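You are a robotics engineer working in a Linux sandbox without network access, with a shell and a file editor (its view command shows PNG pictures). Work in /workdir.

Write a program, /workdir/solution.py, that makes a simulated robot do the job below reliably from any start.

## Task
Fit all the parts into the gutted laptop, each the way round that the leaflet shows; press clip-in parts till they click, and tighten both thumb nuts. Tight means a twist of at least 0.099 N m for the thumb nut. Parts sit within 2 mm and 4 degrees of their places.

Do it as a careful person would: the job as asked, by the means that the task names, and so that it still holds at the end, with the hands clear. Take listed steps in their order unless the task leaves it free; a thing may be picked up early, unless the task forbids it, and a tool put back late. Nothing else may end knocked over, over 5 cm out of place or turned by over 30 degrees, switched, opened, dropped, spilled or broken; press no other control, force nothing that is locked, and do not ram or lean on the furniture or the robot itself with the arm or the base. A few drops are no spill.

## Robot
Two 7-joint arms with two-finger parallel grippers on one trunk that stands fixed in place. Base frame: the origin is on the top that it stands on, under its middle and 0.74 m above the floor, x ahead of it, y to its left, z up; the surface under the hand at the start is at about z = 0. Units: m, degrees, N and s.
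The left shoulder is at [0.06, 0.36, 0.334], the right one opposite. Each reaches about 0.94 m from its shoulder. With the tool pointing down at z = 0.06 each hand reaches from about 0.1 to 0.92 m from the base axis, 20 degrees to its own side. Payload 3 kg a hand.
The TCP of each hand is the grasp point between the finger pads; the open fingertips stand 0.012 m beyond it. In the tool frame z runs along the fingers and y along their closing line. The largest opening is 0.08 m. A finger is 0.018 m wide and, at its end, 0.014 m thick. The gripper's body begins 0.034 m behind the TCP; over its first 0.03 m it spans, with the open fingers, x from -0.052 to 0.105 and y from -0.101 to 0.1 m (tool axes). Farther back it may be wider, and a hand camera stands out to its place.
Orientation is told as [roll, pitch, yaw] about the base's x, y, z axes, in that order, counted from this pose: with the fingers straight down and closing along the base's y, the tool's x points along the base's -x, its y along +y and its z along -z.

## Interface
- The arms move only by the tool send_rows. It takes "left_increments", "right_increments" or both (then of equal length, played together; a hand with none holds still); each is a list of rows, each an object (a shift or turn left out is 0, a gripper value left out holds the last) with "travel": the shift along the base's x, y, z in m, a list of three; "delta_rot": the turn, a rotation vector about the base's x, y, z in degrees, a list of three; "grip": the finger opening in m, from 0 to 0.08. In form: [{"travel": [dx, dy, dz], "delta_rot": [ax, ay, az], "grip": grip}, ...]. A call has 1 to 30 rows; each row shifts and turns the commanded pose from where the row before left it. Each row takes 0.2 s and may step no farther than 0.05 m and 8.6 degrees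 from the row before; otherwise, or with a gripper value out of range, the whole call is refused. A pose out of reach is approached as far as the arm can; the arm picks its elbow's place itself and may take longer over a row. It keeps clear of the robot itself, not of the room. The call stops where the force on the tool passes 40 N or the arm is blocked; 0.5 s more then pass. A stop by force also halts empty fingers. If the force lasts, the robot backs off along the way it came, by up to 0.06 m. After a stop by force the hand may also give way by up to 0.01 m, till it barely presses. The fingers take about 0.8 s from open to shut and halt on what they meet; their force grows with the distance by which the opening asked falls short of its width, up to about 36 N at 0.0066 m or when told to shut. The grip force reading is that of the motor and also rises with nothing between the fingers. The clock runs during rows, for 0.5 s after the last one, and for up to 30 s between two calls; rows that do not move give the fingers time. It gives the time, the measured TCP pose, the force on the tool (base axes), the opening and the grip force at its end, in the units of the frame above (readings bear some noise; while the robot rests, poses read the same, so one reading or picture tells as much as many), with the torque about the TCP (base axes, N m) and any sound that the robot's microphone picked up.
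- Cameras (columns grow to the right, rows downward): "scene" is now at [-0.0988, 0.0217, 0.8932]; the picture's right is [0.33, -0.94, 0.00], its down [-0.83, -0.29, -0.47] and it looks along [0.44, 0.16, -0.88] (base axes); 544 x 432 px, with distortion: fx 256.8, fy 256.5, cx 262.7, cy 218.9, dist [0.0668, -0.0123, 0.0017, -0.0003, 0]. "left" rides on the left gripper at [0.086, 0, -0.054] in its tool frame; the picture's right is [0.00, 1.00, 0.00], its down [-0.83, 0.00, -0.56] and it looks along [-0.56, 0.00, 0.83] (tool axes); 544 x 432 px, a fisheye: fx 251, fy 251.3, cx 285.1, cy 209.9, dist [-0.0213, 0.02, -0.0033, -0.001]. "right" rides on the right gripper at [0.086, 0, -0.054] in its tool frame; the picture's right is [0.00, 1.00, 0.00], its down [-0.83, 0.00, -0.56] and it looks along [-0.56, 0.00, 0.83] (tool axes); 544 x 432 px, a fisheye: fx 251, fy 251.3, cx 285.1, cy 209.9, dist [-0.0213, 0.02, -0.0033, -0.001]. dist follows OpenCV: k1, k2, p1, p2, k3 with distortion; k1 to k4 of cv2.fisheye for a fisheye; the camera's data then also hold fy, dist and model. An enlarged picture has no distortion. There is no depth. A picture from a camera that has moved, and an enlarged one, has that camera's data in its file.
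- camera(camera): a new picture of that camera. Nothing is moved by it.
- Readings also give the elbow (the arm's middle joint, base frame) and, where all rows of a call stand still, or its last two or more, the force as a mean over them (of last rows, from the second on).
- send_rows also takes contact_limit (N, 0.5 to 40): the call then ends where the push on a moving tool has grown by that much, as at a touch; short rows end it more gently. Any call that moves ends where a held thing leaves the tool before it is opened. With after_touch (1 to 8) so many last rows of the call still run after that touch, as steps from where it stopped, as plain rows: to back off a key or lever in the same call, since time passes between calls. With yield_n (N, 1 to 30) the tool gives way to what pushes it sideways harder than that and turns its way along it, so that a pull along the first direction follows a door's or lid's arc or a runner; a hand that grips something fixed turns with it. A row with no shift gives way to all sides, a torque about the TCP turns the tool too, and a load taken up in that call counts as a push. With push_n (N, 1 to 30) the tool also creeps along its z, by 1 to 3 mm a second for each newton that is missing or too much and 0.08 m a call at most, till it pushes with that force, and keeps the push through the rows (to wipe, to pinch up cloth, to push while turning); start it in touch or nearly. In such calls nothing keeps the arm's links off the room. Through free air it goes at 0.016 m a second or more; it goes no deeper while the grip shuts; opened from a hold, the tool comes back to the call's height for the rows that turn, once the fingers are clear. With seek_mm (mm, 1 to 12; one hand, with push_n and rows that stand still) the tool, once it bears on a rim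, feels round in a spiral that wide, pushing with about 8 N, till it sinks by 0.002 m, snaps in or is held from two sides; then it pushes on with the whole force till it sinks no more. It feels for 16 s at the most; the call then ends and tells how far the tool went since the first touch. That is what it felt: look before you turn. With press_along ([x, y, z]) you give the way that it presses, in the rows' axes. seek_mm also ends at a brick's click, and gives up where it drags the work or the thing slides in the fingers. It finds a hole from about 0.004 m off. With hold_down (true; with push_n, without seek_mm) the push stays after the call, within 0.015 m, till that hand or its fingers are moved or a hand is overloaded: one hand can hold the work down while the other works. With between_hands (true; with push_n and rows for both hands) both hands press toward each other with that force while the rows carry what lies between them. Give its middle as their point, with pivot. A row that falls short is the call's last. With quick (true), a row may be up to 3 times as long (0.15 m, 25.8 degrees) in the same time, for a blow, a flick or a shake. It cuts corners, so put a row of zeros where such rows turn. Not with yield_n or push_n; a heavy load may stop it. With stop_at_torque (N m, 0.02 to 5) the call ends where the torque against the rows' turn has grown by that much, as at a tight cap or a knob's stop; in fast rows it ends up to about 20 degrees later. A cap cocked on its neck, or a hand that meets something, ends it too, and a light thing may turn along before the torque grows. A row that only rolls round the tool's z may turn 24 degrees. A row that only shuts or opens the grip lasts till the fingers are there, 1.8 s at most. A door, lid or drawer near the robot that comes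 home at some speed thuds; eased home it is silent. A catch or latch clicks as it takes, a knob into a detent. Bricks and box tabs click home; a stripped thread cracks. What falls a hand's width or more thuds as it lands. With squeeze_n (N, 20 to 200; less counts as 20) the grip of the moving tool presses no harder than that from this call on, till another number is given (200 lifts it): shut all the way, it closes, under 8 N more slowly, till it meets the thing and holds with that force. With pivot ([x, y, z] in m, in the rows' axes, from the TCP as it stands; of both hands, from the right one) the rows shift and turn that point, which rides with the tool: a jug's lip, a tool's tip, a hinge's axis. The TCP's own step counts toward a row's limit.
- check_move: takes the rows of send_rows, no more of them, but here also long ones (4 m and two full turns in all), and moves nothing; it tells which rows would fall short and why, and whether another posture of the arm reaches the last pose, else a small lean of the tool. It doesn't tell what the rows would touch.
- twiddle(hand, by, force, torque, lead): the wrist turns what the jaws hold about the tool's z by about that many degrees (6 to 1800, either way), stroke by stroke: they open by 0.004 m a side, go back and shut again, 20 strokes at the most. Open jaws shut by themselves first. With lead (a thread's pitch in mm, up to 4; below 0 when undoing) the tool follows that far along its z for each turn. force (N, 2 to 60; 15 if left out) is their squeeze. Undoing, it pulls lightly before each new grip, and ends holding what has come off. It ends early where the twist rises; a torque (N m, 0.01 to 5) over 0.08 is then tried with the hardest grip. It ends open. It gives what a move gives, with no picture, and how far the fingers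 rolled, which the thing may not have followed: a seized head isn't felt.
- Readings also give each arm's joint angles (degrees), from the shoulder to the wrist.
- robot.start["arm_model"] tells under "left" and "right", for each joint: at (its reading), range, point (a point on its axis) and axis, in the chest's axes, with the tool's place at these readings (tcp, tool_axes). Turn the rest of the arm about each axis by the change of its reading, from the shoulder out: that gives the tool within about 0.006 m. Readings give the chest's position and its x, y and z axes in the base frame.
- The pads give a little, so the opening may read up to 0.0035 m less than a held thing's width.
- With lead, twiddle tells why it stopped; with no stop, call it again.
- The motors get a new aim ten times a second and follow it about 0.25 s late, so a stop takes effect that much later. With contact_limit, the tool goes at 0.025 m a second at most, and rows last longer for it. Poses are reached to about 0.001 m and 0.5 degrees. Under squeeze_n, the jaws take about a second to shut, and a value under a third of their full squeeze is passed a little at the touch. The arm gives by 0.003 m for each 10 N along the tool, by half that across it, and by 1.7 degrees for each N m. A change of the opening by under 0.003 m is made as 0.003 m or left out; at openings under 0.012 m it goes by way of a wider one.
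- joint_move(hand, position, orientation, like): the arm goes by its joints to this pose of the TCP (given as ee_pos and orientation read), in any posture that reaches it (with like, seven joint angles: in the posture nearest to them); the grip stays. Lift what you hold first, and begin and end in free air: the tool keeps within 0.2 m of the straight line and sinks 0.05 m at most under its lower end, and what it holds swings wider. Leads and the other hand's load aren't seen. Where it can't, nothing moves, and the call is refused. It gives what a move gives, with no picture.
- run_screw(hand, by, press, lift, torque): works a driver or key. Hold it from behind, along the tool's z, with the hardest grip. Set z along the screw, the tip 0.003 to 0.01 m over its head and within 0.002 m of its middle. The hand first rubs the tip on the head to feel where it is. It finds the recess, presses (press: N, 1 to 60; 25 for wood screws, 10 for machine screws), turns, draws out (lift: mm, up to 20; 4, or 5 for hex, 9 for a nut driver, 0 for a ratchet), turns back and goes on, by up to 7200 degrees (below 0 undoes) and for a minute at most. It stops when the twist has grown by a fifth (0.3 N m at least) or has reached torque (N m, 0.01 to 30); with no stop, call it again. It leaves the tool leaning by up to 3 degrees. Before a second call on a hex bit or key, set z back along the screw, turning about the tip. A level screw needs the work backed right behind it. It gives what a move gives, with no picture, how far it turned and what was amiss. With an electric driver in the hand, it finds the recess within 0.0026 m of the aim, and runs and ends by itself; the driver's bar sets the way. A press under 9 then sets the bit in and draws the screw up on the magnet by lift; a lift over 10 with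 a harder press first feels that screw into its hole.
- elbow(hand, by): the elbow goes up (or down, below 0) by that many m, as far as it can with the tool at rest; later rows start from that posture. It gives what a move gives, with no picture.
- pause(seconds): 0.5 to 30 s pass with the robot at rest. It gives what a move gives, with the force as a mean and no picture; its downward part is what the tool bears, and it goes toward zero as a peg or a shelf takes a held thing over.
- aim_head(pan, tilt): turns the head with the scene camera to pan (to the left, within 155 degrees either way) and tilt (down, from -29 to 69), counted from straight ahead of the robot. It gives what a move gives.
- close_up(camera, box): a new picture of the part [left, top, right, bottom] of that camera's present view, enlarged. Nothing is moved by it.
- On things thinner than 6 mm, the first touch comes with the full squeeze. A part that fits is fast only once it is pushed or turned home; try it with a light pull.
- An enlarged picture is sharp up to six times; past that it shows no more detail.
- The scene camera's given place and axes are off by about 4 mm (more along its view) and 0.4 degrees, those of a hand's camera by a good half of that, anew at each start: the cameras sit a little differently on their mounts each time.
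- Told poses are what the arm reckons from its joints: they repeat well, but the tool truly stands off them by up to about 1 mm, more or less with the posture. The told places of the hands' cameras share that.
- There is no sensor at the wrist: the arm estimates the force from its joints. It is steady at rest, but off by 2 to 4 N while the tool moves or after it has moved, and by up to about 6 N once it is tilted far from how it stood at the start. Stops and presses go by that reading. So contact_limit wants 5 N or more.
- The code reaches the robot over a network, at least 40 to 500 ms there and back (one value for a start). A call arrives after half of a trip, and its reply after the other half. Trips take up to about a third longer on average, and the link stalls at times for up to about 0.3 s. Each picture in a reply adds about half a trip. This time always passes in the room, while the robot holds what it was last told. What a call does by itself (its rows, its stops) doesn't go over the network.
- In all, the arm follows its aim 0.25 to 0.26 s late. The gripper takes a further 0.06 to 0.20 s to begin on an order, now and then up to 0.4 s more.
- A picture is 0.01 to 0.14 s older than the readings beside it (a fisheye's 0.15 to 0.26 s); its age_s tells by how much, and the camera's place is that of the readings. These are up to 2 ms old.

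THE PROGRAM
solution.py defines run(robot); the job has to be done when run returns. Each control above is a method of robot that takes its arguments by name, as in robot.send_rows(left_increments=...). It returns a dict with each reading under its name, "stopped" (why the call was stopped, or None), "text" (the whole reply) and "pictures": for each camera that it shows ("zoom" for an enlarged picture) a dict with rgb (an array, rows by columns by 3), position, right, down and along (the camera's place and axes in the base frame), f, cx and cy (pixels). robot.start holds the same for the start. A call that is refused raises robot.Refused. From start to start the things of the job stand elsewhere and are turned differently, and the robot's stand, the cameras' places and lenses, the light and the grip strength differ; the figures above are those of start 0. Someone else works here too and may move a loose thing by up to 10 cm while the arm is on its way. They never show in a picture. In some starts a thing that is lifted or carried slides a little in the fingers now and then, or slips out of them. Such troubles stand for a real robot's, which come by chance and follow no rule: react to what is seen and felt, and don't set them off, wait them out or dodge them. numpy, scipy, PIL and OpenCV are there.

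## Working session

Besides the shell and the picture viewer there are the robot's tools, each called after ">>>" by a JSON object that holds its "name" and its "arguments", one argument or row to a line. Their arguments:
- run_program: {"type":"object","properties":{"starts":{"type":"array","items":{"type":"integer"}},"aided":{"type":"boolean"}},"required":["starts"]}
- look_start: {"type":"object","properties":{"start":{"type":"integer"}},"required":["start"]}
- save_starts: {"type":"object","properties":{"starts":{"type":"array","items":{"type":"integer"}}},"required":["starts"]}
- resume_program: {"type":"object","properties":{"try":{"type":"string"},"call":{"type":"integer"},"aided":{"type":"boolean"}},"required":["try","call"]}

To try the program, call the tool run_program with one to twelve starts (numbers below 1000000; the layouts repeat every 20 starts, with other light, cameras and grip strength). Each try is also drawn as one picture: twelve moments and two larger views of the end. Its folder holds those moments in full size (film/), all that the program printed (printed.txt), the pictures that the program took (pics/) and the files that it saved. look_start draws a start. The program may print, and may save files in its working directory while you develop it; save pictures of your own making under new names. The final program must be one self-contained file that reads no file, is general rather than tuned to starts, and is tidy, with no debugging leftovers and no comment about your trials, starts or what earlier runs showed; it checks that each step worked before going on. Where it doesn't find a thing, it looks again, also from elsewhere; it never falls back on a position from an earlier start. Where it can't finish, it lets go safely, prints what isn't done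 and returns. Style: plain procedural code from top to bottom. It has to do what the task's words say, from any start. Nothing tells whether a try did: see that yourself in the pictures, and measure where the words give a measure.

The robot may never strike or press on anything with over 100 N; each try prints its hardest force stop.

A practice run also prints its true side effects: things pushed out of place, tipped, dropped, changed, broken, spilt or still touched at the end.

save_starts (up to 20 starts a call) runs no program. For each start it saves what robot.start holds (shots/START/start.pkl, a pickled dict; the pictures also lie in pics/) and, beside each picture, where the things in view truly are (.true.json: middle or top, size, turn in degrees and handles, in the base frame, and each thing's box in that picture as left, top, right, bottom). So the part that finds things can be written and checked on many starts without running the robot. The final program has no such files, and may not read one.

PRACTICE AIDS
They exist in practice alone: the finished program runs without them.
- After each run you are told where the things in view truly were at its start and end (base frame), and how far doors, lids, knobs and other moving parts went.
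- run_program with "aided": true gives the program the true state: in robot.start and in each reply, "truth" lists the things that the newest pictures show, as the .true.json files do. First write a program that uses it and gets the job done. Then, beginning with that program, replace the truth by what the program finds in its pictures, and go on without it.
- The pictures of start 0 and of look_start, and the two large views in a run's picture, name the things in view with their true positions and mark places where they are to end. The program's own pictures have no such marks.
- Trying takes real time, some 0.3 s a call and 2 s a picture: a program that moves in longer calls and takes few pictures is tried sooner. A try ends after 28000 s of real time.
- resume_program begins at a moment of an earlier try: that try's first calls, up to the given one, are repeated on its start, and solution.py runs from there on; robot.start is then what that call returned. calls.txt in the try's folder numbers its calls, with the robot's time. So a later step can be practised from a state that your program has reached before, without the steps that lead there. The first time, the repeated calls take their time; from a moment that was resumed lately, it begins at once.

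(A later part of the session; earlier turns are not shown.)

```bash
cd /workdir && cat src/30_arms.py src/40_pictures.py
```

```text
# ---------------------------------------------------------------- the arms and the room about them

now = {}        # the latest readings
arms = {}       # for each hand: its joints, its camera, what it holds
sounds = []     # what was heard in each move
room = {}       # the table's edges, the leaflet's pose, the pictures of the whole table

CRUISE = 0.07           # the tool's height over all that lies on the table
OVER_ALL = 0.36         # the tool's height over the leaflet, too
REST = np.array([0, -45, 0, 110, 0, 115, -45.0])    # the arm drawn up over its own foot
TUCKED = (-65, 0, 145, 0, 100)                      # its middle joints when it has to get round the head's pole
PLAIN, FLIPPED = (0, 20, -20), (140, 152, 120)      # how far the wrist swings round the tool; flipped, it gets nearer
SLACK = np.array([0.15 * MM] * 3 + [0.35 * DEGREE] * 2 + [0.25 * DEGREE])       # less than this, the joints stick
HAND_BALLS = np.array([
    *((0, y, -0.061, 0.032) for y in (-0.072, -0.036, 0, 0.036, 0.072)), (0.093, 0, -0.066, 0.019),
    (0.06, 0, -0.08, 0.024), (-0.031, 0, -0.052, 0.026), (0, -0.03, 0, 0.01), (0, 0.03, 0, 0.01),
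    (0, 0, -0.12, 0.051), (0.03, 0, -0.125, 0.046), (0, 0, -0.18, 0.05), (0, 0, -0.25, 0.055)])


def learn_arms(start):
    chest = frame(start["chest position"], np.array(start["chest axes"]).T)
    for hand in HANDS:
        model = start["arm_model"][hand]
        axes = np.array(model["axis"]) @ chest[:3, :3].T
        tool = frame(model["tcp"], Rotation.from_matrix(np.array(model["tool_axes"]).T).as_matrix())
        arms[hand] = {"at": np.array(model["at"]), "range": np.array(model["range"]), "tool": chest @ tool,
                      "points": carry(chest, model["point"]), "axes": axes / norm(axes, axis=1)[:, None],
                      "lens": start["pictures"][hand], "mount": np.eye(4), "level": 0.0,
                      "load": None, "parked": False}
        arms[hand]["resting"] = balls(hand, REST)


def other(hand):
    return HANDS[hand == "left"]


def tool_pose(hand):
    return frame(now[hand + "_ee_pos"], turn(*now[hand + "_orientation"]) @ turn(y=180))


def posture(hand):
    return np.array(now[hand + "_joint angles"])


def bearing_of(hand, point):
    x, y = point[:2] - arms[hand]["points"][0, :2]
    return np.degrees(np.arctan2(y, x))


def chain(hand, joints):
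    """A point on each joint, each joint's axis, and the tool's pose."""
    arm = arms[hand]
    turns = Rotation.from_rotvec(arm["axes"] * (joints - arm["at"])[:, None], degrees=True).as_matrix()
    axes, shift, points, ways = np.eye(3), np.zeros(3), np.empty((7, 3)), np.empty((7, 3))
    for k, point in enumerate(arm["points"]):
        points[k], ways[k] = axes @ point + shift, axes @ arm["axes"][k]
        axes = axes @ turns[k]
        shift = points[k] - axes @ point
    return points, ways, frame(shift, axes) @ arm["tool"]


def solve(hand, pose, joints):
    """The joint angles near the given ones that reach the pose, with the last joint left as it is."""
    joints, (low, high) = np.array(joints, float), arms[hand]["range"].T
    for _ in range(20):
        points, ways, tool = chain(hand, joints)
        miss = np.r_[pose[:3, 3] - tool[:3, 3], 0.3 * difference(pose @ inv(tool))[3:]]
        if norm(miss) < 0.3 * MM:
            return joints if (joints > low + 2).all() and (joints < high - 2).all() and joints[3] > 45 else None
        slope = np.c_[np.cross(ways, tool[:3, 3] - points), 0.3 * ways].T[:, :6]
        step = np.degrees(np.linalg.solve(slope.T @ slope + (1e-5 + 0.02 * miss @ miss) * np.eye(6), slope.T @ miss))
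        joints[:6] += step * min(1, 25 / np.abs(step).max())
    return None


def balls(hand, joints):
    """Balls (x, y, z, radius) that cover the arm: the foot and shoulder first, the hand and its load last."""
    (_, shoulder, upper, elbow, wrist, _, _), ways, tool = chain(hand, joints)
    links = [*((shoulder * (1, 1, s), 0.0855) for s in (0.12, 0.23, 0.35)), (shoulder * (1, 1, 0.65), 0.075),
             *((shoulder + s * ways[1], 0.075) for s in (-0.055, 0.055)), ((shoulder + upper) / 2, 0.07),
             *((elbow + s * ways[3], 0.075) for s in (-0.045, 0.045)), (wrist - 0.3 * ways[4] * mirror(hand), 0.07),
             *((wrist - s * ways[4] * mirror(hand), 0.085) for s in (0.1, 0.2)),
             *((wrist + s * ways[5], 0.062) for s in (-0.06, 0.06))]
    own = HAND_BALLS if arms[hand]["load"] is None else np.vstack([HAND_BALLS, arms[hand]["load"]["balls"]])
    return np.vstack([[(*centre, radius) for centre, radius in links], np.c_[carry(tool, own[:, :3]), own[:, 3]]])


def mirror(hand):
    return np.sign(arms[hand]["axes"][0, 2])


def outside(*gaps):
    """The distance from a body, given the distances from its faces."""
    return norm(np.maximum(gaps, 0), axis=0) + np.minimum(np.max(gaps, axis=0), 0)


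def room_gap(points):
    """How far each point is from the walls, the bench behind, the head's pole and the leaflet."""
    x, y, z = points.T
    gaps = [room["back"] - x, room["left"] - y, y - room["right"], outside(x - room["front"] + 0.14, z - 0.25),
            np.hypot(x, y) - 0.024, outside(np.hypot(x, y) - 0.056, z - 0.042), outside(np.hypot(x, y) - 0.12, 0.82 - z),
            outside(np.abs(x + 0.026) - 0.098, np.abs(y) - 0.029, np.abs(z - 0.096) - 0.013)]
    if "leaflet" in room:
        along, behind, _ = carry(inv(room["leaflet"]), points).T
        gaps.append(outside(np.abs(along) - LEAFLET / 2 - 2 * MM, np.maximum(0.485 * z - 0.875 * behind - 0.006, z - 0.28)))
    else:
        gaps.append(outside(0.35 - x, z - 0.3))
    return np.min(gaps, axis=0)


def between(some, others):
    return (norm(some[:, None, :3] - others[:, :3], axis=2) - some[:, None, 3] - others[:, 3]).min()


def clearance(hand, joints, beside):
    """The least gap between the arm and the room, its own foot and shoulder, or the balls beside it."""
    own = balls(hand, joints)
    fold = 175 - joints[3] - 20 * max(0, np.sin(mirror(hand) * joints[4] * DEGREE))
    return min((room_gap(own[6:, :3]) - own[6:, 3]).min(), between(own[12:], own[:3]) - 0.02,
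               between(own[12:], own[3:6]) - 0.012, between(own[6:], beside) - 0.02, 0.005 * fold)


def hand_gap(pose, opening=0.04):
    """The least gap between the hand and the room or the space that the robot keeps clear about the arms' feet."""
    fingers = [(x, side * (opening / 2 + y), TIP - 0.004, 0.004) for x in (-0.005, 0.005) for y in (0.004, 0.01)
               for side in (1, -1)]
    own, feet = np.vstack([HAND_BALLS, fingers]), np.vstack([arms[hand]["resting"][:3] for hand in HANDS])
    own[:, :3] = carry(pose, own[:, :3])
    return min((room_gap(own[:, :3]) - own[:, 3]).min(), between(own, feet) - 0.02)


def postures(hand, pose, swings=PLAIN + FLIPPED, then=None, spare=-2 * MM):
    """The postures, the plainest first, that reach the pose and go on to the next while the other arm rests."""
    x, y, _ = pose[:3, 3] - arms[hand]["points"][0]
    bearing, side, (low, high) = np.degrees(np.arctan2(y, x)), mirror(hand), arms[hand]["range"][6]
    way = [pose] if then is None else [pose, pose @ nudge(difference(inv(pose) @ then) / 2), then]
    if np.hypot(x, y) > 0.9 or any(hand_gap(stop) < spare for stop in way[::-1]):
        return
    for swing in swings:
        roll, out = (side * (bearing - heading(pose) + swing) - low) % 360 + low, swing / 140
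        if low + 8 < roll < high - 8 and (swing in PLAIN or np.hypot(x, y) < 0.36):
            found = [[side * (bearing + 10 * out), 10, -15 * side * out, 140 + 18 * abs(out), -147 * side * out,
                      30 - 38 * abs(out), roll]]
            for stop in way:
                found.append(solve(hand, stop, found[-1]))
                if found[-1] is None or clearance(hand, found[-1], arms[other(hand)]["resting"]) < spare:
                    break
            else:
                yield found[1]


def reachable(hand, pose):
    return next(postures(hand, pose), None) is not None


def underside(hand, joints):
    own = balls(hand, joints)[12:]
    return (own[:, 2] - own[:, 3]).min()


def leg(hand, start, end, beside, least, splits=3):
    """The postures that lead from one to another without sinking, swinging up or leaving less room, or None."""
    first, middle, last = (chain(hand, joints)[2] for joints in (start, (start + end) / 2, end))
    sag = (first[2, 3] + last[2, 3]) / 2 - middle[2, 3]
    if splits and abs(end[4] - start[4]) < 60 and abs(sag) > (0.008 if min(first[2, 3], last[2, 3]) < 0.15 else 0.015):
        level = solve(hand, raised(middle, sag), (start + end) / 2)
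        if level is not None:
            half = leg(hand, start, level, beside, least, splits - 1)
            rest = half and leg(hand, level, end, beside, least, splits - 1)
            return rest and half + rest
    lowest = min(0.04, underside(hand, start), underside(hand, end)) - 3 * MM
    for share in np.linspace(1, 0, int(np.abs(end - start).max() / 4) + 2)[:-1]:
        joints = start + share * (end - start)
        if underside(hand, joints) < lowest or clearance(hand, joints, beside) < least:
            return None
    return [end]


def route(hand, start, goal, beside):
    """The shortest way found to a posture: straight, or by way of postures that are drawn in or raised."""
    least = min(0.0, clearance(hand, start, beside) - MM, clearance(hand, goal, beside) - MM)
    straight = leg(hand, start, goal, beside, least)
    if straight:
        return straight
    stops, foot = [(start, 0), (goal, 0)], arms[hand]["points"][0]
    for end in (start, goal):
        tool = chain(hand, end)[2]
        own = bearing_of(hand, tool[:3, 3])
        for height, share in itertools.product({max(tool[2, 3], z) for z in (CRUISE, 0.15, OVER_ALL + 0.03)}, (1, 0.5)):
            place = foot[:2] + 0.36 * np.array([np.cos(share * own * DEGREE), np.sin(share * own * DEGREE)])
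            found = [solve(hand, upright(*place, height, share * own - mirror(hand) * roll),
                           [mirror(hand) * share * own, 10, 0, 140, 0, 30, roll]) for roll in (start[6], goal[6])]
            lifted = solve(hand, at_height(tool, height), end)
            found += [] if lifted is None else [lifted * (share, 1, 1, 1, 1, 1, 1)]
            stops += [(joints, 20 + 400 * height) for joints in found if joints is not None]
        stops += [(np.r_[first, TUCKED, roll], 200) for first in (0, end[0], mirror(hand) * own) for roll in (end[6], -180)]
    stops[2:] = [stop for stop in stops[2:] if clearance(hand, stop[0], beside) > 0]
    queue, ways = [(0.0, 0, 0)], {}
    while queue:
        cost, to, since = heapq.heappop(queue)
        way = None if to in ways else leg(hand, stops[since][0], stops[to][0], beside, least) if to else []
        if way is not None:
            ways[to] = ways.get(since, []) + way
            if to == 1:
                return ways[to]
            for k, (joints, toll) in enumerate(stops):
                heapq.heappush(queue, (cost + toll + norm(joints - stops[to][0]), k, to))
    return None


# ---------------------------------------------------------------- moves

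def send(robot, hand, rows, **options):
    now.update(robot.send_rows(**{hand + "_increments": rows}, **options))
    arms[hand]["parked"] = False
    sounds.append(str(now.pop("heard", "")))
    return now["stopped"]


def rows_to(hand, pose, pace=0.03):
    tool = tool_pose(hand)
    shift, spin = pose[:3, 3] - tool[:3, 3], np.degrees(difference(pose @ inv(tool))[3:])
    count = min(28, int(max(norm(shift) / pace, norm(spin) / 7)) + 1)
    return [{"travel": (shift / count).tolist(), "delta_rot": (spin / count).tolist()}] * count


def glide(robot, hand, pose, pace=0.03):
    """Move the tool in a straight line through free air."""
    for _ in range(3):
        if send(robot, hand, rows_to(hand, pose, pace) + [{}]):
            raise Trouble(f"the {hand} hand was stopped: {now['stopped']}")
        if norm(tool_pose(hand)[:3, 3] - pose[:3, 3]) < 3 * MM:
            return
    raise Trouble(f"the {hand} hand fell short of its aim")


def lower(robot, hand, pose, step=2.5 * MM, steer=True):
    """Lower the tool in small steps, held to the pose's line, till it is there or is held up; give the height left."""
    asked = tool_pose(hand)[2, 3]
    while True:
        tool = tool_pose(hand)
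        left, lag = tool[2, 3] - pose[2, 3], tool[2, 3] - asked
        if lag > 2.5 * MM:
            send(robot, hand, [{"travel": [0, 0, (lag - MM) / 2]}] * 2)
        if left < 0.25 * MM or lag > 2.5 * MM:
            return left
        down = max(min(left, step), 0.5 * MM)
        asked -= down
        miss = steer * np.r_[pose[:2, 3] - tool[:2, 3], 0, difference(pose @ inv(tool))[3:]]
        miss *= 0.8 * (np.abs(miss) > SLACK)
        aim = frame(tool[:3, 3] + miss[:3] - (0, 0, down), nudge(miss)[:3, :3] @ tool[:3, :3])
        if send(robot, hand, rows_to(hand, aim, MM) + [{}]):
            return tool_pose(hand)[2, 3] - pose[2, 3]


def force(hand):
    return np.array(now[hand + "_contact_force"])


def snapped(since):
    return any("snap" in sound or "click" in sound for sound in sounds[since:])


def push(robot, hand, rest, most, since):
    """Bear down bit by bit, easing any load from the side, till something has snapped or the force is reached."""
    start = tool_pose(hand)[2, 3]
    while not snapped(since) and start - tool_pose(hand)[2, 3] < 6 * MM:
        load = force(hand) - rest
        step = np.r_[0.07 * MM * load[:2], -np.clip((most - load[2]) * 0.3, 0.5, 1.6) * MM]
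        if load[2] > most or send(robot, hand, [{"travel": (step / 2).tolist()}] * 2 + [{}] * 2):
            break
    level, load = tool_pose(hand)[2, 3], force(hand)[2] - rest[2]
    send(robot, hand, [{"travel": [0, 0, 0.1 * MM * max(load, 0) + MM]}] * 3)
    return level


def grip(robot, hand, opening):
    send(robot, hand, [{"grip": float(np.clip(opening, 0, 0.08))}, {}])
    return now[hand + "_finger_gap"]


def swing(robot, hand, joints, pose=None, splits=3):
    """Go to a posture by the joints, in shorter steps where the robot refuses the whole; tell whether it went."""
    pose = chain(hand, joints)[2] if pose is None else pose
    angles = Rotation.from_matrix(pose[:3, :3] @ turn(y=180)).as_euler("xyz", degrees=True)
    try:
        now.update(robot.joint_move(hand=hand, position=pose[:3, 3].tolist(), orientation=angles.tolist(),
                                    like=joints.tolist()))
    except robot.Refused:
        return splits > 0 and swing(robot, hand, (posture(hand) + joints) / 2, None, splits - 1) \
            and swing(robot, hand, joints, pose, splits - 1)
    arms[hand]["parked"] = False
    if now["stopped"]:
        raise Trouble(f"the {hand} arm was stopped: {now['stopped']}")
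    return True


def rise(robot, hand):
    if tool_pose(hand)[2, 3] < CRUISE - 5 * MM:
        glide(robot, hand, backed(tool_pose(hand), CRUISE), pace=0.015)


def follow(robot, hand, joints, pose=None):
    way = route(hand, posture(hand), joints, balls(other(hand), posture(other(hand))))
    return way and all(swing(robot, hand, stop) for stop in way[:-1]) and swing(robot, hand, joints, pose)


def park(robot, hand):
    if not arms[hand]["parked"]:
        rise(robot, hand)
        if not follow(robot, hand, REST):
            raise Trouble(f"the {hand} arm cannot get out of the way")
        arms[hand]["parked"] = True


def go(robot, hand, poses, then=None):
    """Go to the first of these poses to which there is a clear way, in a posture that can go on to the next."""
    park(robot, other(hand))
    rise(robot, hand)
    for swings, pose in itertools.product((PLAIN, FLIPPED), poses):
        if any(follow(robot, hand, joints, pose) for joints in postures(hand, pose, swings, then)):
            return pose
    raise Trouble(f"the {hand} hand has no clear way to its aim")


# ---------------------------------------------------------------- pictures

CAMERA = frame((0.086, 0, -0.054), np.array([(0, 1, 0), (-0.8276, 0, -0.5613), (-0.5613, 0, 0.8276)]).T)


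def project(view, points):
    seen = carry(inv(view["pose"]), points)
    return view["f"] * seen[..., :2] / np.maximum(seen[..., 2:], 0.01) + view["centre"]


def sample(image, pixels, how=cv2.INTER_LINEAR, outside=0):
    pixels = np.asarray(pixels, np.float32).reshape(len(pixels), -1, 2)
    return cv2.remap(image, pixels[..., 0], pixels[..., 1], how, borderValue=outside)


def as_view(picture):
    axes = Rotation.from_matrix(np.array([picture["right"], picture["down"], picture["along"]]).T).as_matrix()
    return {"pose": frame(picture["position"], axes), "f": picture["f"], "rgb": picture["rgb"].astype(np.float32),
            "centre": np.array([picture["cx"], picture["cy"]])}


def is_teal(rgb):
    red, green, blue = np.moveaxis(rgb, -1, 0)
    return (green > 1.15 * red + 2) & (blue > 1.1 * red) & (np.abs(green - blue) < 0.25 * green)


def picture_of(robot, hand, point, reach):
    """An enlarged view of what lies within reach of a point, with the hand's own parts marked as hidden."""
    arm, camera = arms[hand], tool_pose(hand) @ CAMERA
    lens, ray = arm["lens"], carry(inv(camera @ arm["mount"]), point)
    middle = lens["f"] * np.arctan2(norm(ray[:2]), ray[2]) * ray[:2] / (norm(ray[:2]) + 1e-9) + (lens["cx"], lens["cy"])
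    half = np.clip(lens["f"] * np.arctan(reach / norm(ray)), 45, 150)
    middle = np.clip(middle, half, np.array(lens["rgb"].shape[1::-1]) - half)
    box = [int(edge) for edge in (*(middle - half), *(middle + half))]
    view = as_view(robot.close_up(camera=hand, box=box)["pictures"]["zoom"])
    view.update(told=view["pose"], pose=view["pose"] @ arm["mount"], hand=hand, point=np.array(point), maps={},
                rgb=cv2.GaussianBlur(view["rgb"], (0, 0), 0.8))
    view["hidden"] = np.zeros(view["rgb"].shape[:2], np.uint8)
    gap = now[hand + "_finger_gap"] / 2
    finger = [(x, gap + y, z) for x in (-0.011, 0.011) for y, z in ((-MM, TIP), (0.015, TIP), (-MM, -0.04), (0.036, -0.04))]
    body = list(itertools.product((-0.05, 0.035), (-0.11, 0.11), (-0.031, -0.06)))
    for corners in (np.array(finger), np.array(finger) * (1, -1, 1), np.array(body)):
        hide(view, carry(tool_pose(hand), corners))
    return view


def hide(view, corners, margin=1):
    outline = cv2.convexHull(np.clip(project(view, corners), -9999, 9999).astype(np.int32))
    cv2.fillConvexPoly(view["hidden"], outline, 1)
    cv2.polylines(view["hidden"], [outline], True, 1, 2 * margin)


def measure_room(robot):
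    """Find the table's edges, and with them the walls, by the head's camera."""
    x, y = np.meshgrid(np.arange(-0.4, 1.1, 0.004), np.arange(-1.4, 1.6, 0.004))
    table = np.zeros(x.shape, np.uint8)
    for pan, tilt in ((50, 58), (-45, 62), (0, 62)):
        now.update(robot.aim_head(pan=pan, tilt=tilt))
        picture = robot.camera(camera="scene")["pictures"]["scene"]
        view = as_view(picture)
        lens = np.array([[view["f"], 0, picture["cx"]], [0, picture["fy"], picture["cy"]], [0, 0, 1]])
        straight = cv2.undistort(cv2.blur(view["rgb"], (2, 2)), lens, np.array(picture["dist"]))
        table |= sample(np.uint8(is_teal(straight)), project(view, np.dstack([x, y, 0 * x])), cv2.INTER_NEAREST)
    table = cv2.morphologyEx(table, cv2.MORPH_OPEN, np.ones((9, 9), np.uint8))
    across, along = x[0, table.sum(0) > 60], y[table.sum(1) > 25, 0]
    if len(across) < 50 or len(along) < 50:
        raise Trouble("the table is not in sight")
    room.update(front=across.min(), back=across.max(), right=along.min(), left=along.max())


def in_sight(hand, pose, point):
    ray = np.linspace(carry(pose, CAMERA[:3, 3]), point, 12)[:-1]
    feet = np.vstack([balls(h, posture(h))[:4] for h in HANDS])
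    return between(np.c_[ray, 0 * ray[:, 0]], feet) > 0 and ("leaflet" not in room or room_gap(ray).min() > 0)


def overlook(robot, hand, point, height, turned=0):
    """Bring the camera over a point, with the tool at this height and the wrist turned about so much from plain."""
    plain, options = bearing_of(hand, point) + turned, []
    for slant, aside in itertools.product((10, 22, 34, 44), range(-180, 180, 30)):
        ahead = (height - CAMERA[2, 3]) * np.tan(slant * DEGREE) - CAMERA[0, 3]
        place = carry(flat(point[0], point[1], height, plain + aside), (-ahead, 0, 0))
        options.append((5 * slant + abs(aside), upright(*place, plain + aside)))
    return go(robot, hand, [pose for _, pose in sorted(options, key=lambda o: o[0]) if in_sight(hand, pose, point)])


def nearest_hands(point):
    return sorted(HANDS, key=lambda hand: norm(arms[hand]["points"][0, :2] - point[:2]))


def balance(hand):
    """Scale the camera's colours so that the table has its own."""
    table = [view["rgb"][is_teal(view["rgb"])] for view in room["views"] if view["hand"] == hand]
    if not sum(len(pixels) for pixels in table):
        raise Trouble(f"the {hand} camera does not see the table")
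    arms[hand]["gain"] = np.float32(TABLE / np.median(np.vstack(table), axis=0))


def survey(robot, turned=0):
    """Take pictures of the whole table from above."""
    room["views"] = []
    across = np.linspace(room["left"] - 0.17, room["right"] + 0.17, 6)
    spots = [np.array((x, y, 0.0)) for y in across for x in (room["back"] - 0.19, room["front"] + 0.2)]
    feet = np.array([arms[hand]["points"][0, :2] for hand in HANDS])
    for hand in HANDS:
        for spot in spots:
            if nearest_hands(spot)[0] == hand:
                spot[0] += 0.14 * (norm(feet - spot[:2], axis=1).min() < 0.15)
                try:
                    overlook(robot, hand, spot, OVER_ALL, turned)
                    room["views"].append(picture_of(robot, hand, spot, 0.27))
                except Trouble as trouble:
                    print("Part of the table is not seen:", trouble)
        balance(hand)
```

```bash
cd /workdir && cat src/50_finding.py src/60_locating.py
```

```text
# ---------------------------------------------------------------- finding a thing in a picture

def radius(model):
    return max(norm(shape["rim"], axis=1).max() for shape in model)


def paint(model, to_pixels, size):
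    """The model's colour and height in each pixel, drawn slice by slice from the bottom up."""
    colour, height, slices = np.full((*size, 3), TABLE, np.uint8), np.full(size, -1.0, np.float32), []
    for k, shape in enumerate(model):
        levels = np.linspace(shape["low"], shape["high"], int(np.ceil((shape["high"] - shape["low"]) / (0.4 * MM))) + 1)
        rims = to_pixels(np.concatenate(np.broadcast_arrays(shape["rim"], levels[:, None, None]), axis=2)[..., :3])
        rims = np.clip(rims * 16, -2 ** 20, 2 ** 20).astype(np.int32)
        if rims.max((0, 1)).min() > 0 and (rims.min((0, 1)) < (16 * size[1], 16 * size[0])).all():
            side = [shape["shade"] * c for c in shape["colour"]]
            slices += [(z, k, rim, shape["colour"] if z == levels[-1] else side) for z, rim in zip(levels, rims)]
    for z, _, rim, tone in sorted(slices, key=lambda s: s[:2]):
        cv2.fillPoly(colour, [rim], tone, cv2.LINE_8, 4)
        cv2.fillPoly(height, [rim], float(z), cv2.LINE_8, 4)
    return colour, height


def tint_and_light(rgb):
    """The tint as a complex number, which white glare leaves as it is, and the brightness."""
    red, green, blue = np.moveaxis(rgb, -1, 0)
    return red - 0.94 * green + 1j * (blue - 1.01 * green), rgb.mean(-1)


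def likeness(view, colour):
    """How much each pixel looks like the colour, in shade or under glare, from 0 to 1."""
    if colour not in view["maps"]:
        tint, light = tint_and_light(view["rgb"][::2, ::2] * arms[view["hand"]]["gain"])
        own_tint, own_light = tint_and_light(np.float32(colour))
        if abs(own_tint) > 20:
            like = np.exp(-0.5 * (np.angle(tint / own_tint) / 0.26) ** 2) * np.clip(2.4 * np.abs(tint / own_tint) - 0.5, 0, 1)
        else:
            lighter = np.log((light + 30) / (own_light + 30))
            lighter = np.clip(lighter, -0.1 if colour == DARK else -9, 0 if colour in (STEEL, WHITE) else 9)
            like = np.exp(-0.5 * ((np.abs(tint) / (8 + 0.06 * light)) ** 4 + (lighter / 0.28) ** 2))
        view["maps"][colour] = np.float32(like)
    return view["maps"][colour]


def stencils(model, pixel):
    """For each colour of the model, and for the ground about it, where it lies when seen from above."""
    half = int(radius(model) / pixel) + 5
    fine = 3 * (2 * half + 1)
    colour, height = paint(model, lambda p: 3 * p[..., :2] / pixel + (fine - 1) / 2, (fine, fine))
    masks = {tone: (colour == tone).all(2) & (height >= 0) for tone in {s["colour"] for s in model} - {HOLE}}
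    away = cv2.distanceTransform(np.uint8(height < 0), cv2.DIST_L2, 3)
    masks["ground"] = (away > 3) & (away < 12)
    masks = {tone: cv2.resize(np.float32(mask), None, fx=1 / 3, fy=1 / 3, interpolation=cv2.INTER_AREA) ** 2
             for tone, mask in masks.items()}
    return {tone: mask for tone, mask in masks.items() if mask.sum() > 1}, np.median(height[height >= 0])


def search(kind, view, near, reach, turns=180, fineness=14):
    """The poses within reach of one, at its level, where the picture's colours suit the thing: (score, pose)."""
    model = MODELS[kind]
    pixel = np.clip(radius(model) / fineness, 0.5 * MM, 60 * MM / fineness)
    masks, top = stencils(model, pixel)
    half = len(next(iter(masks.values()))) // 2
    steps = np.arange(-int(reach / pixel) - half - 1, int(reach / pixel) + half + 2) * pixel
    x, y = np.meshgrid(steps + near[0, 3], steps + near[1, 3])
    pixels = project(view, np.dstack([x, y, 0 * x + near[2, 3] + top]))
    open_view = sample(1 - view["hidden"], pixels, cv2.INTER_NEAREST)
    blur, maps = 0.25 * pixel * view["f"] / norm(view["pose"][:3, 3] - near[:3, 3]), {}
    for tone in masks:
        image = likeness(view, tone) if tone != "ground" else np.maximum.reduce(
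            [likeness(view, TABLE), likeness(view, PINK), likeness(view, DARK) * (near[2, 3] > 8 * MM),
             0.25 - 0.25 * likeness(view, model[0]["colour"])])
        maps[tone] = np.where(open_view, sample(cv2.GaussianBlur(image, (0, 0), blur), pixels / 2), np.float32(0.2))
    turns = min(turns, ALIKE_AFTER.get(kind, 360) / 2) * (ALIKE_AFTER.get(kind, 360) > 90)
    yaws = heading(near) + np.linspace(-turns, turns, 2 * int(turns * DEGREE * radius(model) / pixel / 2.2) + 1)
    weights = {tone: 2 if tone == "ground" else min(1, mask.sum() / 20) for tone, mask in masks.items()}
    scores = []
    for yaw in yaws:
        spin, total = cv2.getRotationMatrix2D((half, half), -yaw, 1), 0
        for tone, mask in masks.items():
            share = cv2.matchTemplate(maps[tone], cv2.warpAffine(mask, spin, mask.shape) / mask.sum(), cv2.TM_CCORR)
            total = total + weights[tone] * np.log(np.maximum(share, 0) + 0.02)
        scores.append(np.exp(total / sum(weights.values())))
    best, which = np.max(scores, axis=0), np.argmax(scores, axis=0)
    rows, cols = np.nonzero((best >= cv2.dilate(best, np.ones((half, half), np.uint8))) & (best > 0.25))
    found = [(best[r, c], flat(x[0, c + half], y[r + half, 0], near[2, 3], yaws[which[r, c]])) for r, c in zip(rows, cols)]
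    return sorted(found, key=lambda f: -f[0])


def edge_points(model):
    """Points on the upper and lower rims, the way each rim runs there, and whether it is a lower one."""
    found, spacing = [], np.clip(radius(model) / 60, 0.6 * MM, 1.2 * MM)
    for shape in model:
        if shape["sharp"]:
            side = np.roll(shape["rim"], -1, 0) - shape["rim"]
            length = norm(side, axis=1)
            ends = np.cumsum(length)
            count = max(12, int(ends[-1] / spacing))
            along = (np.arange(count) + 0.5) * ends[-1] / count
            k = np.searchsorted(ends, along)
            way = side[k] / length[k, None]
            xy = shape["rim"][k] + side[k] - way * (ends[k] - along)[:, None]
            for lower, z in enumerate([shape["high"]] + [shape["low"]] * int(shape["high"] - shape["low"] > 0.7 * MM)):
                found.append(np.c_[xy, np.full(count, z), way, np.zeros(count), np.full(count, lower)])
    return np.vstack(found)


def visible_edges(model, edges, pose, view):
    """The edge points that the view should show, the picture's normal at each, and the step in colour across it."""
    colour, height = paint(model, lambda p: project(view, carry(pose, p)), view["hidden"].shape)
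    points, way, lower = edges[:, :3], edges[:, 3:6], edges[:, 6] > 0
    pixels = project(view, carry(pose, points))
    run = project(view, carry(pose, points + 0.1 * MM * way)) - pixels
    normal = run[:, ::-1] * (1, -1) / (norm(run, axis=1)[:, None] + 1e-9)
    eye = carry(inv(pose), view["pose"][:3, 3]) - points
    sides = pixels[:, None] + normal[:, None] * np.array([[-2.0], [2.0]])
    step = np.diff(sample(colour, sides, cv2.INTER_NEAREST).astype(float), axis=1)[:, 0]
    seen = (pixels > 5).all(1) & (pixels < np.array(height.shape[::-1]) - 6).all(1) & (np.abs(step).sum(1) > 8)
    seen &= ~lower | (way[:, 1] * eye[:, 0] - way[:, 0] * eye[:, 1] > 0.05 * eye[:, 2])
    seen &= carry(inv(view["pose"]) @ pose, points)[:, 2] > 0.03
    seen &= sample(height, sides, cv2.INTER_NEAREST).min(1) < points[:, 2] + 0.25 * MM
    seen &= sample(view["hidden"], pixels, cv2.INTER_NEAREST)[:, 0] == 0
    return points[seen], normal[seen], step[seen], view["f"] / norm(eye[seen], axis=1)


def find_edges(view, pixels, normal, step, reach):
    """Where along its normal each edge lies in the picture, and how clear it is."""
    reach = np.maximum(reach, 2.0)[:, None]
    span = int(reach.max()) + 3
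    offsets = np.arange(-span, span + 1.0)
    line = pixels[:, None] + normal[:, None] * offsets[:, None]
    slope = np.gradient(sum(sample(view["rgb"], line + k * normal[:, None, ::-1] * (1, -1)) for k in (-2, 0, 2)) / 3, axis=1)
    size = norm(slope, axis=2)
    agree = np.einsum("nsc,nc->ns", slope, step / norm(step, axis=1)[:, None]) / (size + 1e-6)
    peak = (size >= np.roll(size, 1, 1)) & (size > np.roll(size, -1, 1)) & (np.abs(offsets) <= reach)
    score = peak * size / (size + 6) * (1.5 + agree) * np.exp(-0.7 * (offsets / reach) ** 2)
    each, best = np.arange(len(pixels)), np.clip(score.argmax(1), 1, 2 * span - 1)
    a, b, c = (size[each, best + k] for k in (-1, 0, 1))
    shift = offsets[best] + np.clip(0.5 * (a - c) / np.minimum(a - 2 * b + c, -1e-6), -0.5, 0.5)
    clear = (score[each, best] > 0) * b ** 2 / (b ** 2 + 16) * np.where(agree[each, best] > 0, 1, 0.3)
    return pixels + normal * shift[:, None], clear


def fit(model, guess, spread, view, reach):
    """Move the model from a guess until its edges lie on the picture's: (pose, covariance, share of edges found)."""
    edges, pose, firmness = edge_points(model), guess, inv(spread)
    for turn_number in range(9):
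        if turn_number % 3 == 0:
            points, normal, step, scale = visible_edges(model, edges, pose, view)
            if len(points) < 15:
                return guess, spread, 0.0
        span = np.maximum(max(0.4 * MM, reach * 0.68 ** turn_number), 2 / scale)
        target, clear = find_edges(view, project(view, carry(pose, points)), normal, step, span * scale)
        trust = clear * min(1, 25 / len(points)) / ((0.1 * MM) ** 2 + (0.4 / scale) ** 2)
        for _ in range(3):
            in_camera = inv(view["pose"]) @ pose
            seen = carry(in_camera, points)
            miss = ((project(view, carry(pose, points)) - target) * normal).sum(1) / scale
            pull = np.c_[normal, -(normal * seen[:, :2]).sum(1) / seen[:, 2]] @ in_camera[:3, :3]
            slope = np.c_[pull, np.cross(points, pull)] * (view["f"] / seen[:, 2] / scale)[:, None]
            weight = trust / (1 + (miss / (0.45 * span)) ** 2) ** 2
            total = slope.T @ (slope * weight[:, None]) + firmness
            pose = pose @ nudge(-np.linalg.solve(total, slope.T @ (weight * miss) + firmness @ difference(inv(guess) @ pose)))
    contrast = np.minimum(norm(step, axis=1), 60)
    return pose, inv(total), np.average(clear * (np.abs(miss) < np.maximum(0.25 * MM, 1 / scale)), weights=contrast)


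# ---------------------------------------------------------------- where the things are

laptop = {}     # its pose, its model with all that is fitted so far, and those parts' poses in it
DRIFT = doubt(0.25, 0.2, 0.05, 0.08)        # what a move of the arm adds to the doubt about a thing's pose


def moved(model, pose, sharp=True):
    return [dict(shape, rim=shape["rim"] @ pose[:2, :2].T + pose[:2, 3], low=shape["low"] + pose[2, 3],
                 high=shape["high"] + pose[2, 3], sharp=shape["sharp"] and sharp) for shape in model]


def corners(model):
    return np.vstack([np.c_[shape["rim"], np.full(len(shape["rim"]), shape[level])]
                      for shape in model for level in ("low", "high")])


def levelled(pose, level):
    return flat(pose[0, 3], pose[1, 3], level, heading(pose))


def tilt(pose):
    return np.degrees(np.arccos(min(1, abs(pose[2, 2]))))


def within(kind, pose, point, margin=0.0):
    rim = MODELS[kind][0]["rim"]
    return (np.abs(carry(inv(pose), point)[..., :2]) < rim.max(0) + margin).all(-1)


def could_lie(kind, pose):
    """Whether a loose part can be here: on the table, and not in the place of a fitted twin."""
    twins = [laptop["pose"] @ place for name, place in laptop.get("fitted", []) if name == kind]
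    return pose[0, 3] > room["front"] - 0.02 and room_gap(pose[None, :3, 3])[0] > 0 \
        and all(apart(pose, twin) > 0.015 for twin in twins)


def as_fitted(view):
    """The view as it should be of the laptop alone, with what is fitted in it."""
    if "drawn" not in view["maps"]:
        drawn = paint(laptop["model"], lambda p: project(view, carry(laptop["pose"], p)), view["hidden"].shape)[0]
        view["maps"]["drawn"] = dict(view, rgb=np.float32(drawn) / arms[view["hand"]]["gain"], maps={})
    return view["maps"]["drawn"]


def sightings(kind, views, near, reach):
    """Where the views show a loose thing of this kind, the surest first: (score, pose)."""
    model, level = MODELS[kind], TRAY if kind in CARDS else 5 * MM if kind == "main board" else 0
    found = []
    for view in views:
        centre = view["point"] if near is None else near[:3, 3]
        start = flat(*centre[:2], level if near is None else max(centre[2], 0), -90)
        found += [(score, pose, view) for score, pose in search(kind, view, start, reach, 40 if kind == "laptop" else 180)
                  if could_lie(kind, pose)]
    checked = []
    for score, pose, view in sorted(found, key=lambda f: -f[0])[:12]:
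        if laptop and within("laptop", laptop["pose"], pose[:3, 3]):
            score -= max([0] + [own for own, _ in search(kind, as_fitted(view), pose, 4 * MM, 5)])
        spread = doubt(4, 5, 4 if kind == "main board" else 0.5, 6)
        pose, _, share = fit(model, pose, spread, view, max(3 * MM, radius(model) / 20))
        checked.append((score * share, pose))
    distinct = []
    for score, pose in sorted(checked, key=lambda f: -f[0]):
        if score > 0.15 and all(apart(pose, better) > 0.015 for _, better in distinct):
            distinct.append((score, pose))
    return distinct


def find_leaflet():
    """Find the leaflet's foot: a strip of light paper, as long as the sheet is wide, with bare table before it."""
    found, bright = [], [np.float32(view["rgb"] @ arms[view["hand"]]["gain"] > 3 * 135) for view in room["views"]]
    for yaw in range(-110, -69):
        axes = flat(room["back"] - 0.26, (room["left"] + room["right"]) / 2, 0, yaw)
        ground = carry(axes, np.dstack(np.meshgrid(np.arange(-1, 1, 0.003), np.arange(-0.2, 0.2, 0.003), 0)))
        table, paper, count = 0, 0, 0.01
        for view, light in zip(room["views"], bright):
            pixels = project(view, ground)
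            shown = sample(1 - view["hidden"], pixels, cv2.INTER_NEAREST) * (ground[..., 0] < room["back"] - 0.05)
            table = np.maximum(table, shown * sample(likeness(view, TABLE), pixels / 2))
            paper, count = paper + shown * sample(light, pixels), count + shown
        strip = int(LEAFLET / 0.003), 3
        score = cv2.blur(table, strip)[:-3] * cv2.blur(paper / count * (1 - table), strip)[3:]
        row, column = np.unravel_index(score.argmax(), score.shape)
        found.append((score.max(), flat(*ground[row + 2, column], yaw)))
    score, foot = max(found, key=lambda f: f[0])
    if score < 0.15:
        raise Trouble("the leaflet is not in sight")
    room["leaflet"] = foot
    return score


def take_stock(robot, kinds, turned=0):
    """Survey the table and note where the things of these kinds seem to be."""
    survey(robot, turned)
    if "leaflet" not in room:
        find_leaflet()
    room["seen"] = {}
    for kind in sorted(kinds, key=lambda k: -radius(MODELS[k])):
        larger = [(name, found[0][1]) for name, found in room["seen"].items() if found and name != "laptop"]
        found = [(score * (0.4 if any(within(*thing, pose[:3, 3]) for thing in larger) else 1), pose)
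                 for score, pose in sightings(kind, room["views"], None, 0.25)]
        room["seen"][kind] = sorted(found, key=lambda f: -f[0])[:4]


def settle(kind, pose, view):
    """Fit a loose thing closely; where it seems to lie flat on the table or on the tray, use that knowledge."""
    model, eye = MODELS[kind], view["pose"][:3, 3]
    pose, spread, share = fit(model, pose, doubt(3, 4, 3, 4), view, 2.5 * MM)
    tried, top = [(share - 0.2, (pose, spread, share))], carry(pose, (0, 0, model[0]["high"]))
    for level in arms[view["hand"]]["level"] + np.array([0, TRAY][:1 + (kind in CARDS)]):
        x, y, _ = eye + (top - eye) * (eye[2] - level - model[0]["high"]) / (eye[2] - top[2])
        found = fit(model, flat(x, y, level, heading(pose)), doubt(1.5, 0.35, 0.15, 2), view, 1.2 * MM)
        tried.append((found[2] - 0.02 * abs(pose[2, 3] - level) / (MM + 2 * np.sqrt(spread[2, 2])), found))
    return max(tried, key=lambda t: t[0])[1]


def look_over(robot, point, height, reach, turned=0):
    """A view of a point from above, by the nearer hand that can get there."""
    for hand in sorted(HANDS, key=lambda h: strain(h, point)):
        try:
            overlook(robot, hand, point, height, turned)
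            return picture_of(robot, hand, point, reach)
        except Trouble:
            continue
    raise Trouble("no hand can look there")


def strain(hand, point):
    return abs(norm(arms[hand]["points"][0, :2] - point[:2]) - 0.46) + 0.08 * arms[hand]["parked"]


def locate(robot, kind):
    """Find a loose part from close by: where it was last seen, and failing that anywhere on the table."""
    for turned in (None, 90, -90):
        if turned is not None:
            print(f"Looking all over the table for the {kind}.")
            take_stock(robot, room["seen"], turned)
        places = room["seen"][kind]
        while places:
            near = places.pop(0)[1]
            for aside in (0, 100):
                view = look_over(robot, near[:3, 3], 0.2, 0.16, aside)
                found = sightings(kind, [view], near, 0.13)
                good = [pose for score, pose in found if score > max(0.28, 0.7 * found[0][0])]
                if good:
                    pose = min(good, key=lambda p: apart(p, near))
                    places[:] = [(1, pose)] + [(s, p) for s, p in places if apart(p, pose) > 0.015]
                    return settle(kind, pose, view)[0], view
    raise Trouble(f"the {kind} is nowhere to be seen")


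def find_laptop(robot):
    """Find the laptop anew, by its rim and by whatever is fitted in it."""
    for turned in (0, 90, -90):
        view = look_over(robot, laptop["pose"][:3, 3], OVER_ALL, 0.3, turned)
        for pose in [laptop["pose"]] + [p for _, p in search("laptop", view, levelled(laptop["pose"], 0), 0.13, 40)[:3]]:
            pose = fit(laptop["model"], pose, doubt(8, 3, 0.3, 3), view, 9 * MM)[0]
            pose, _, share = fit(laptop["model"], pose, doubt(3, 2, 0.3, 1), view, 2.5 * MM)
            if share > 0.45:
                laptop.update(pose=pose, lost=False)
                return
    raise Trouble("the laptop is not to be found")


def calibrate(robot, hand):
    """Feel the laptop's floor, view it from several sides, and work out how the camera truly sits on the hand."""
    spots = carry(laptop["pose"], np.array([(85, -70, 0), (85, 35, 0), (-15, 35, 0), (-44, -70, 0)]) * MM)
    spot = min(spots, key=lambda point: strain(hand, point))
    plain = bearing_of(hand, spot)
    above = go(robot, hand, [upright(*spot[:2], CRUISE, plain + aside) for aside in (0, 45, -45, 90, -90)])
    grip(robot, hand, 0)
    floor = raised(above, 10 * MM + TIP - CRUISE)
    glide(robot, hand, raised(floor, 6 * MM))
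    level = lower(robot, hand, raised(floor, -4 * MM), steer=False) - 4 * MM
    if abs(level) > 3 * MM:
        raise Trouble(f"the {hand} hand does not feel the laptop's floor")
    glide(robot, hand, above)
    grip(robot, hand, 0.08)
    views = []
    for aside, height, ahead in ((0, 0.25, 0.05), (0, 0.075, 0), (-80, 0.09, -0.02), (-160, 0.12, -0.04),
                                 (80, 0.09, -0.02), (150, 0.12, -0.04), (30, 0.15, 0.06), (-40, 0.12, -0.05)):
        pose = upright(*carry(flat(*spot[:2], height, plain + aside), (-ahead, 0, 0)), plain + aside)
        if reachable(hand, pose):
            go(robot, hand, [pose])
            views.append(picture_of(robot, hand, spot, 0.16))
    place, mount = levelled(laptop["pose"], level), np.eye(4)
    for spread, reach in ((doubt(6, 4, 0.4, 1), 9 * MM), (doubt(2, 2, 0.4, 0.5), 2.5 * MM), (doubt(2, 2, 0.4, 0.5), MM)):
        seen = []
        for view in views:
            view["pose"] = view["told"] @ mount
            pose, unsure, share = fit(laptop["model"], place, spread, view, reach)
            if share > 0.3:
                seen.append((view["told"], inv(view["pose"]) @ pose, inv(np.linalg.cholesky(unsure + DRIFT))))

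        def misses(x):
            truly = place @ flat(x[6], x[7], 0, x[8] / DEGREE)
            return np.concatenate([x[:6] / (5 * MM, 5 * MM, 5 * MM, 0.006, 0.006, 0.006)] + [
                scale @ difference(inv(told @ nudge(x[:6]) @ relative) @ truly) for told, relative, scale in seen])

        if len(seen) < 3:
            raise Trouble(f"the {hand} camera cannot make out the laptop")
        x = least_squares(misses, np.zeros(9), loss="soft_l1", x_scale=MM).x
        place, mount = place @ flat(x[6], x[7], 0, x[8] / DEGREE), nudge(x[:6])
    arms[hand]["mount"], arms[hand]["level"], laptop["pose"] = mount, level, place
```

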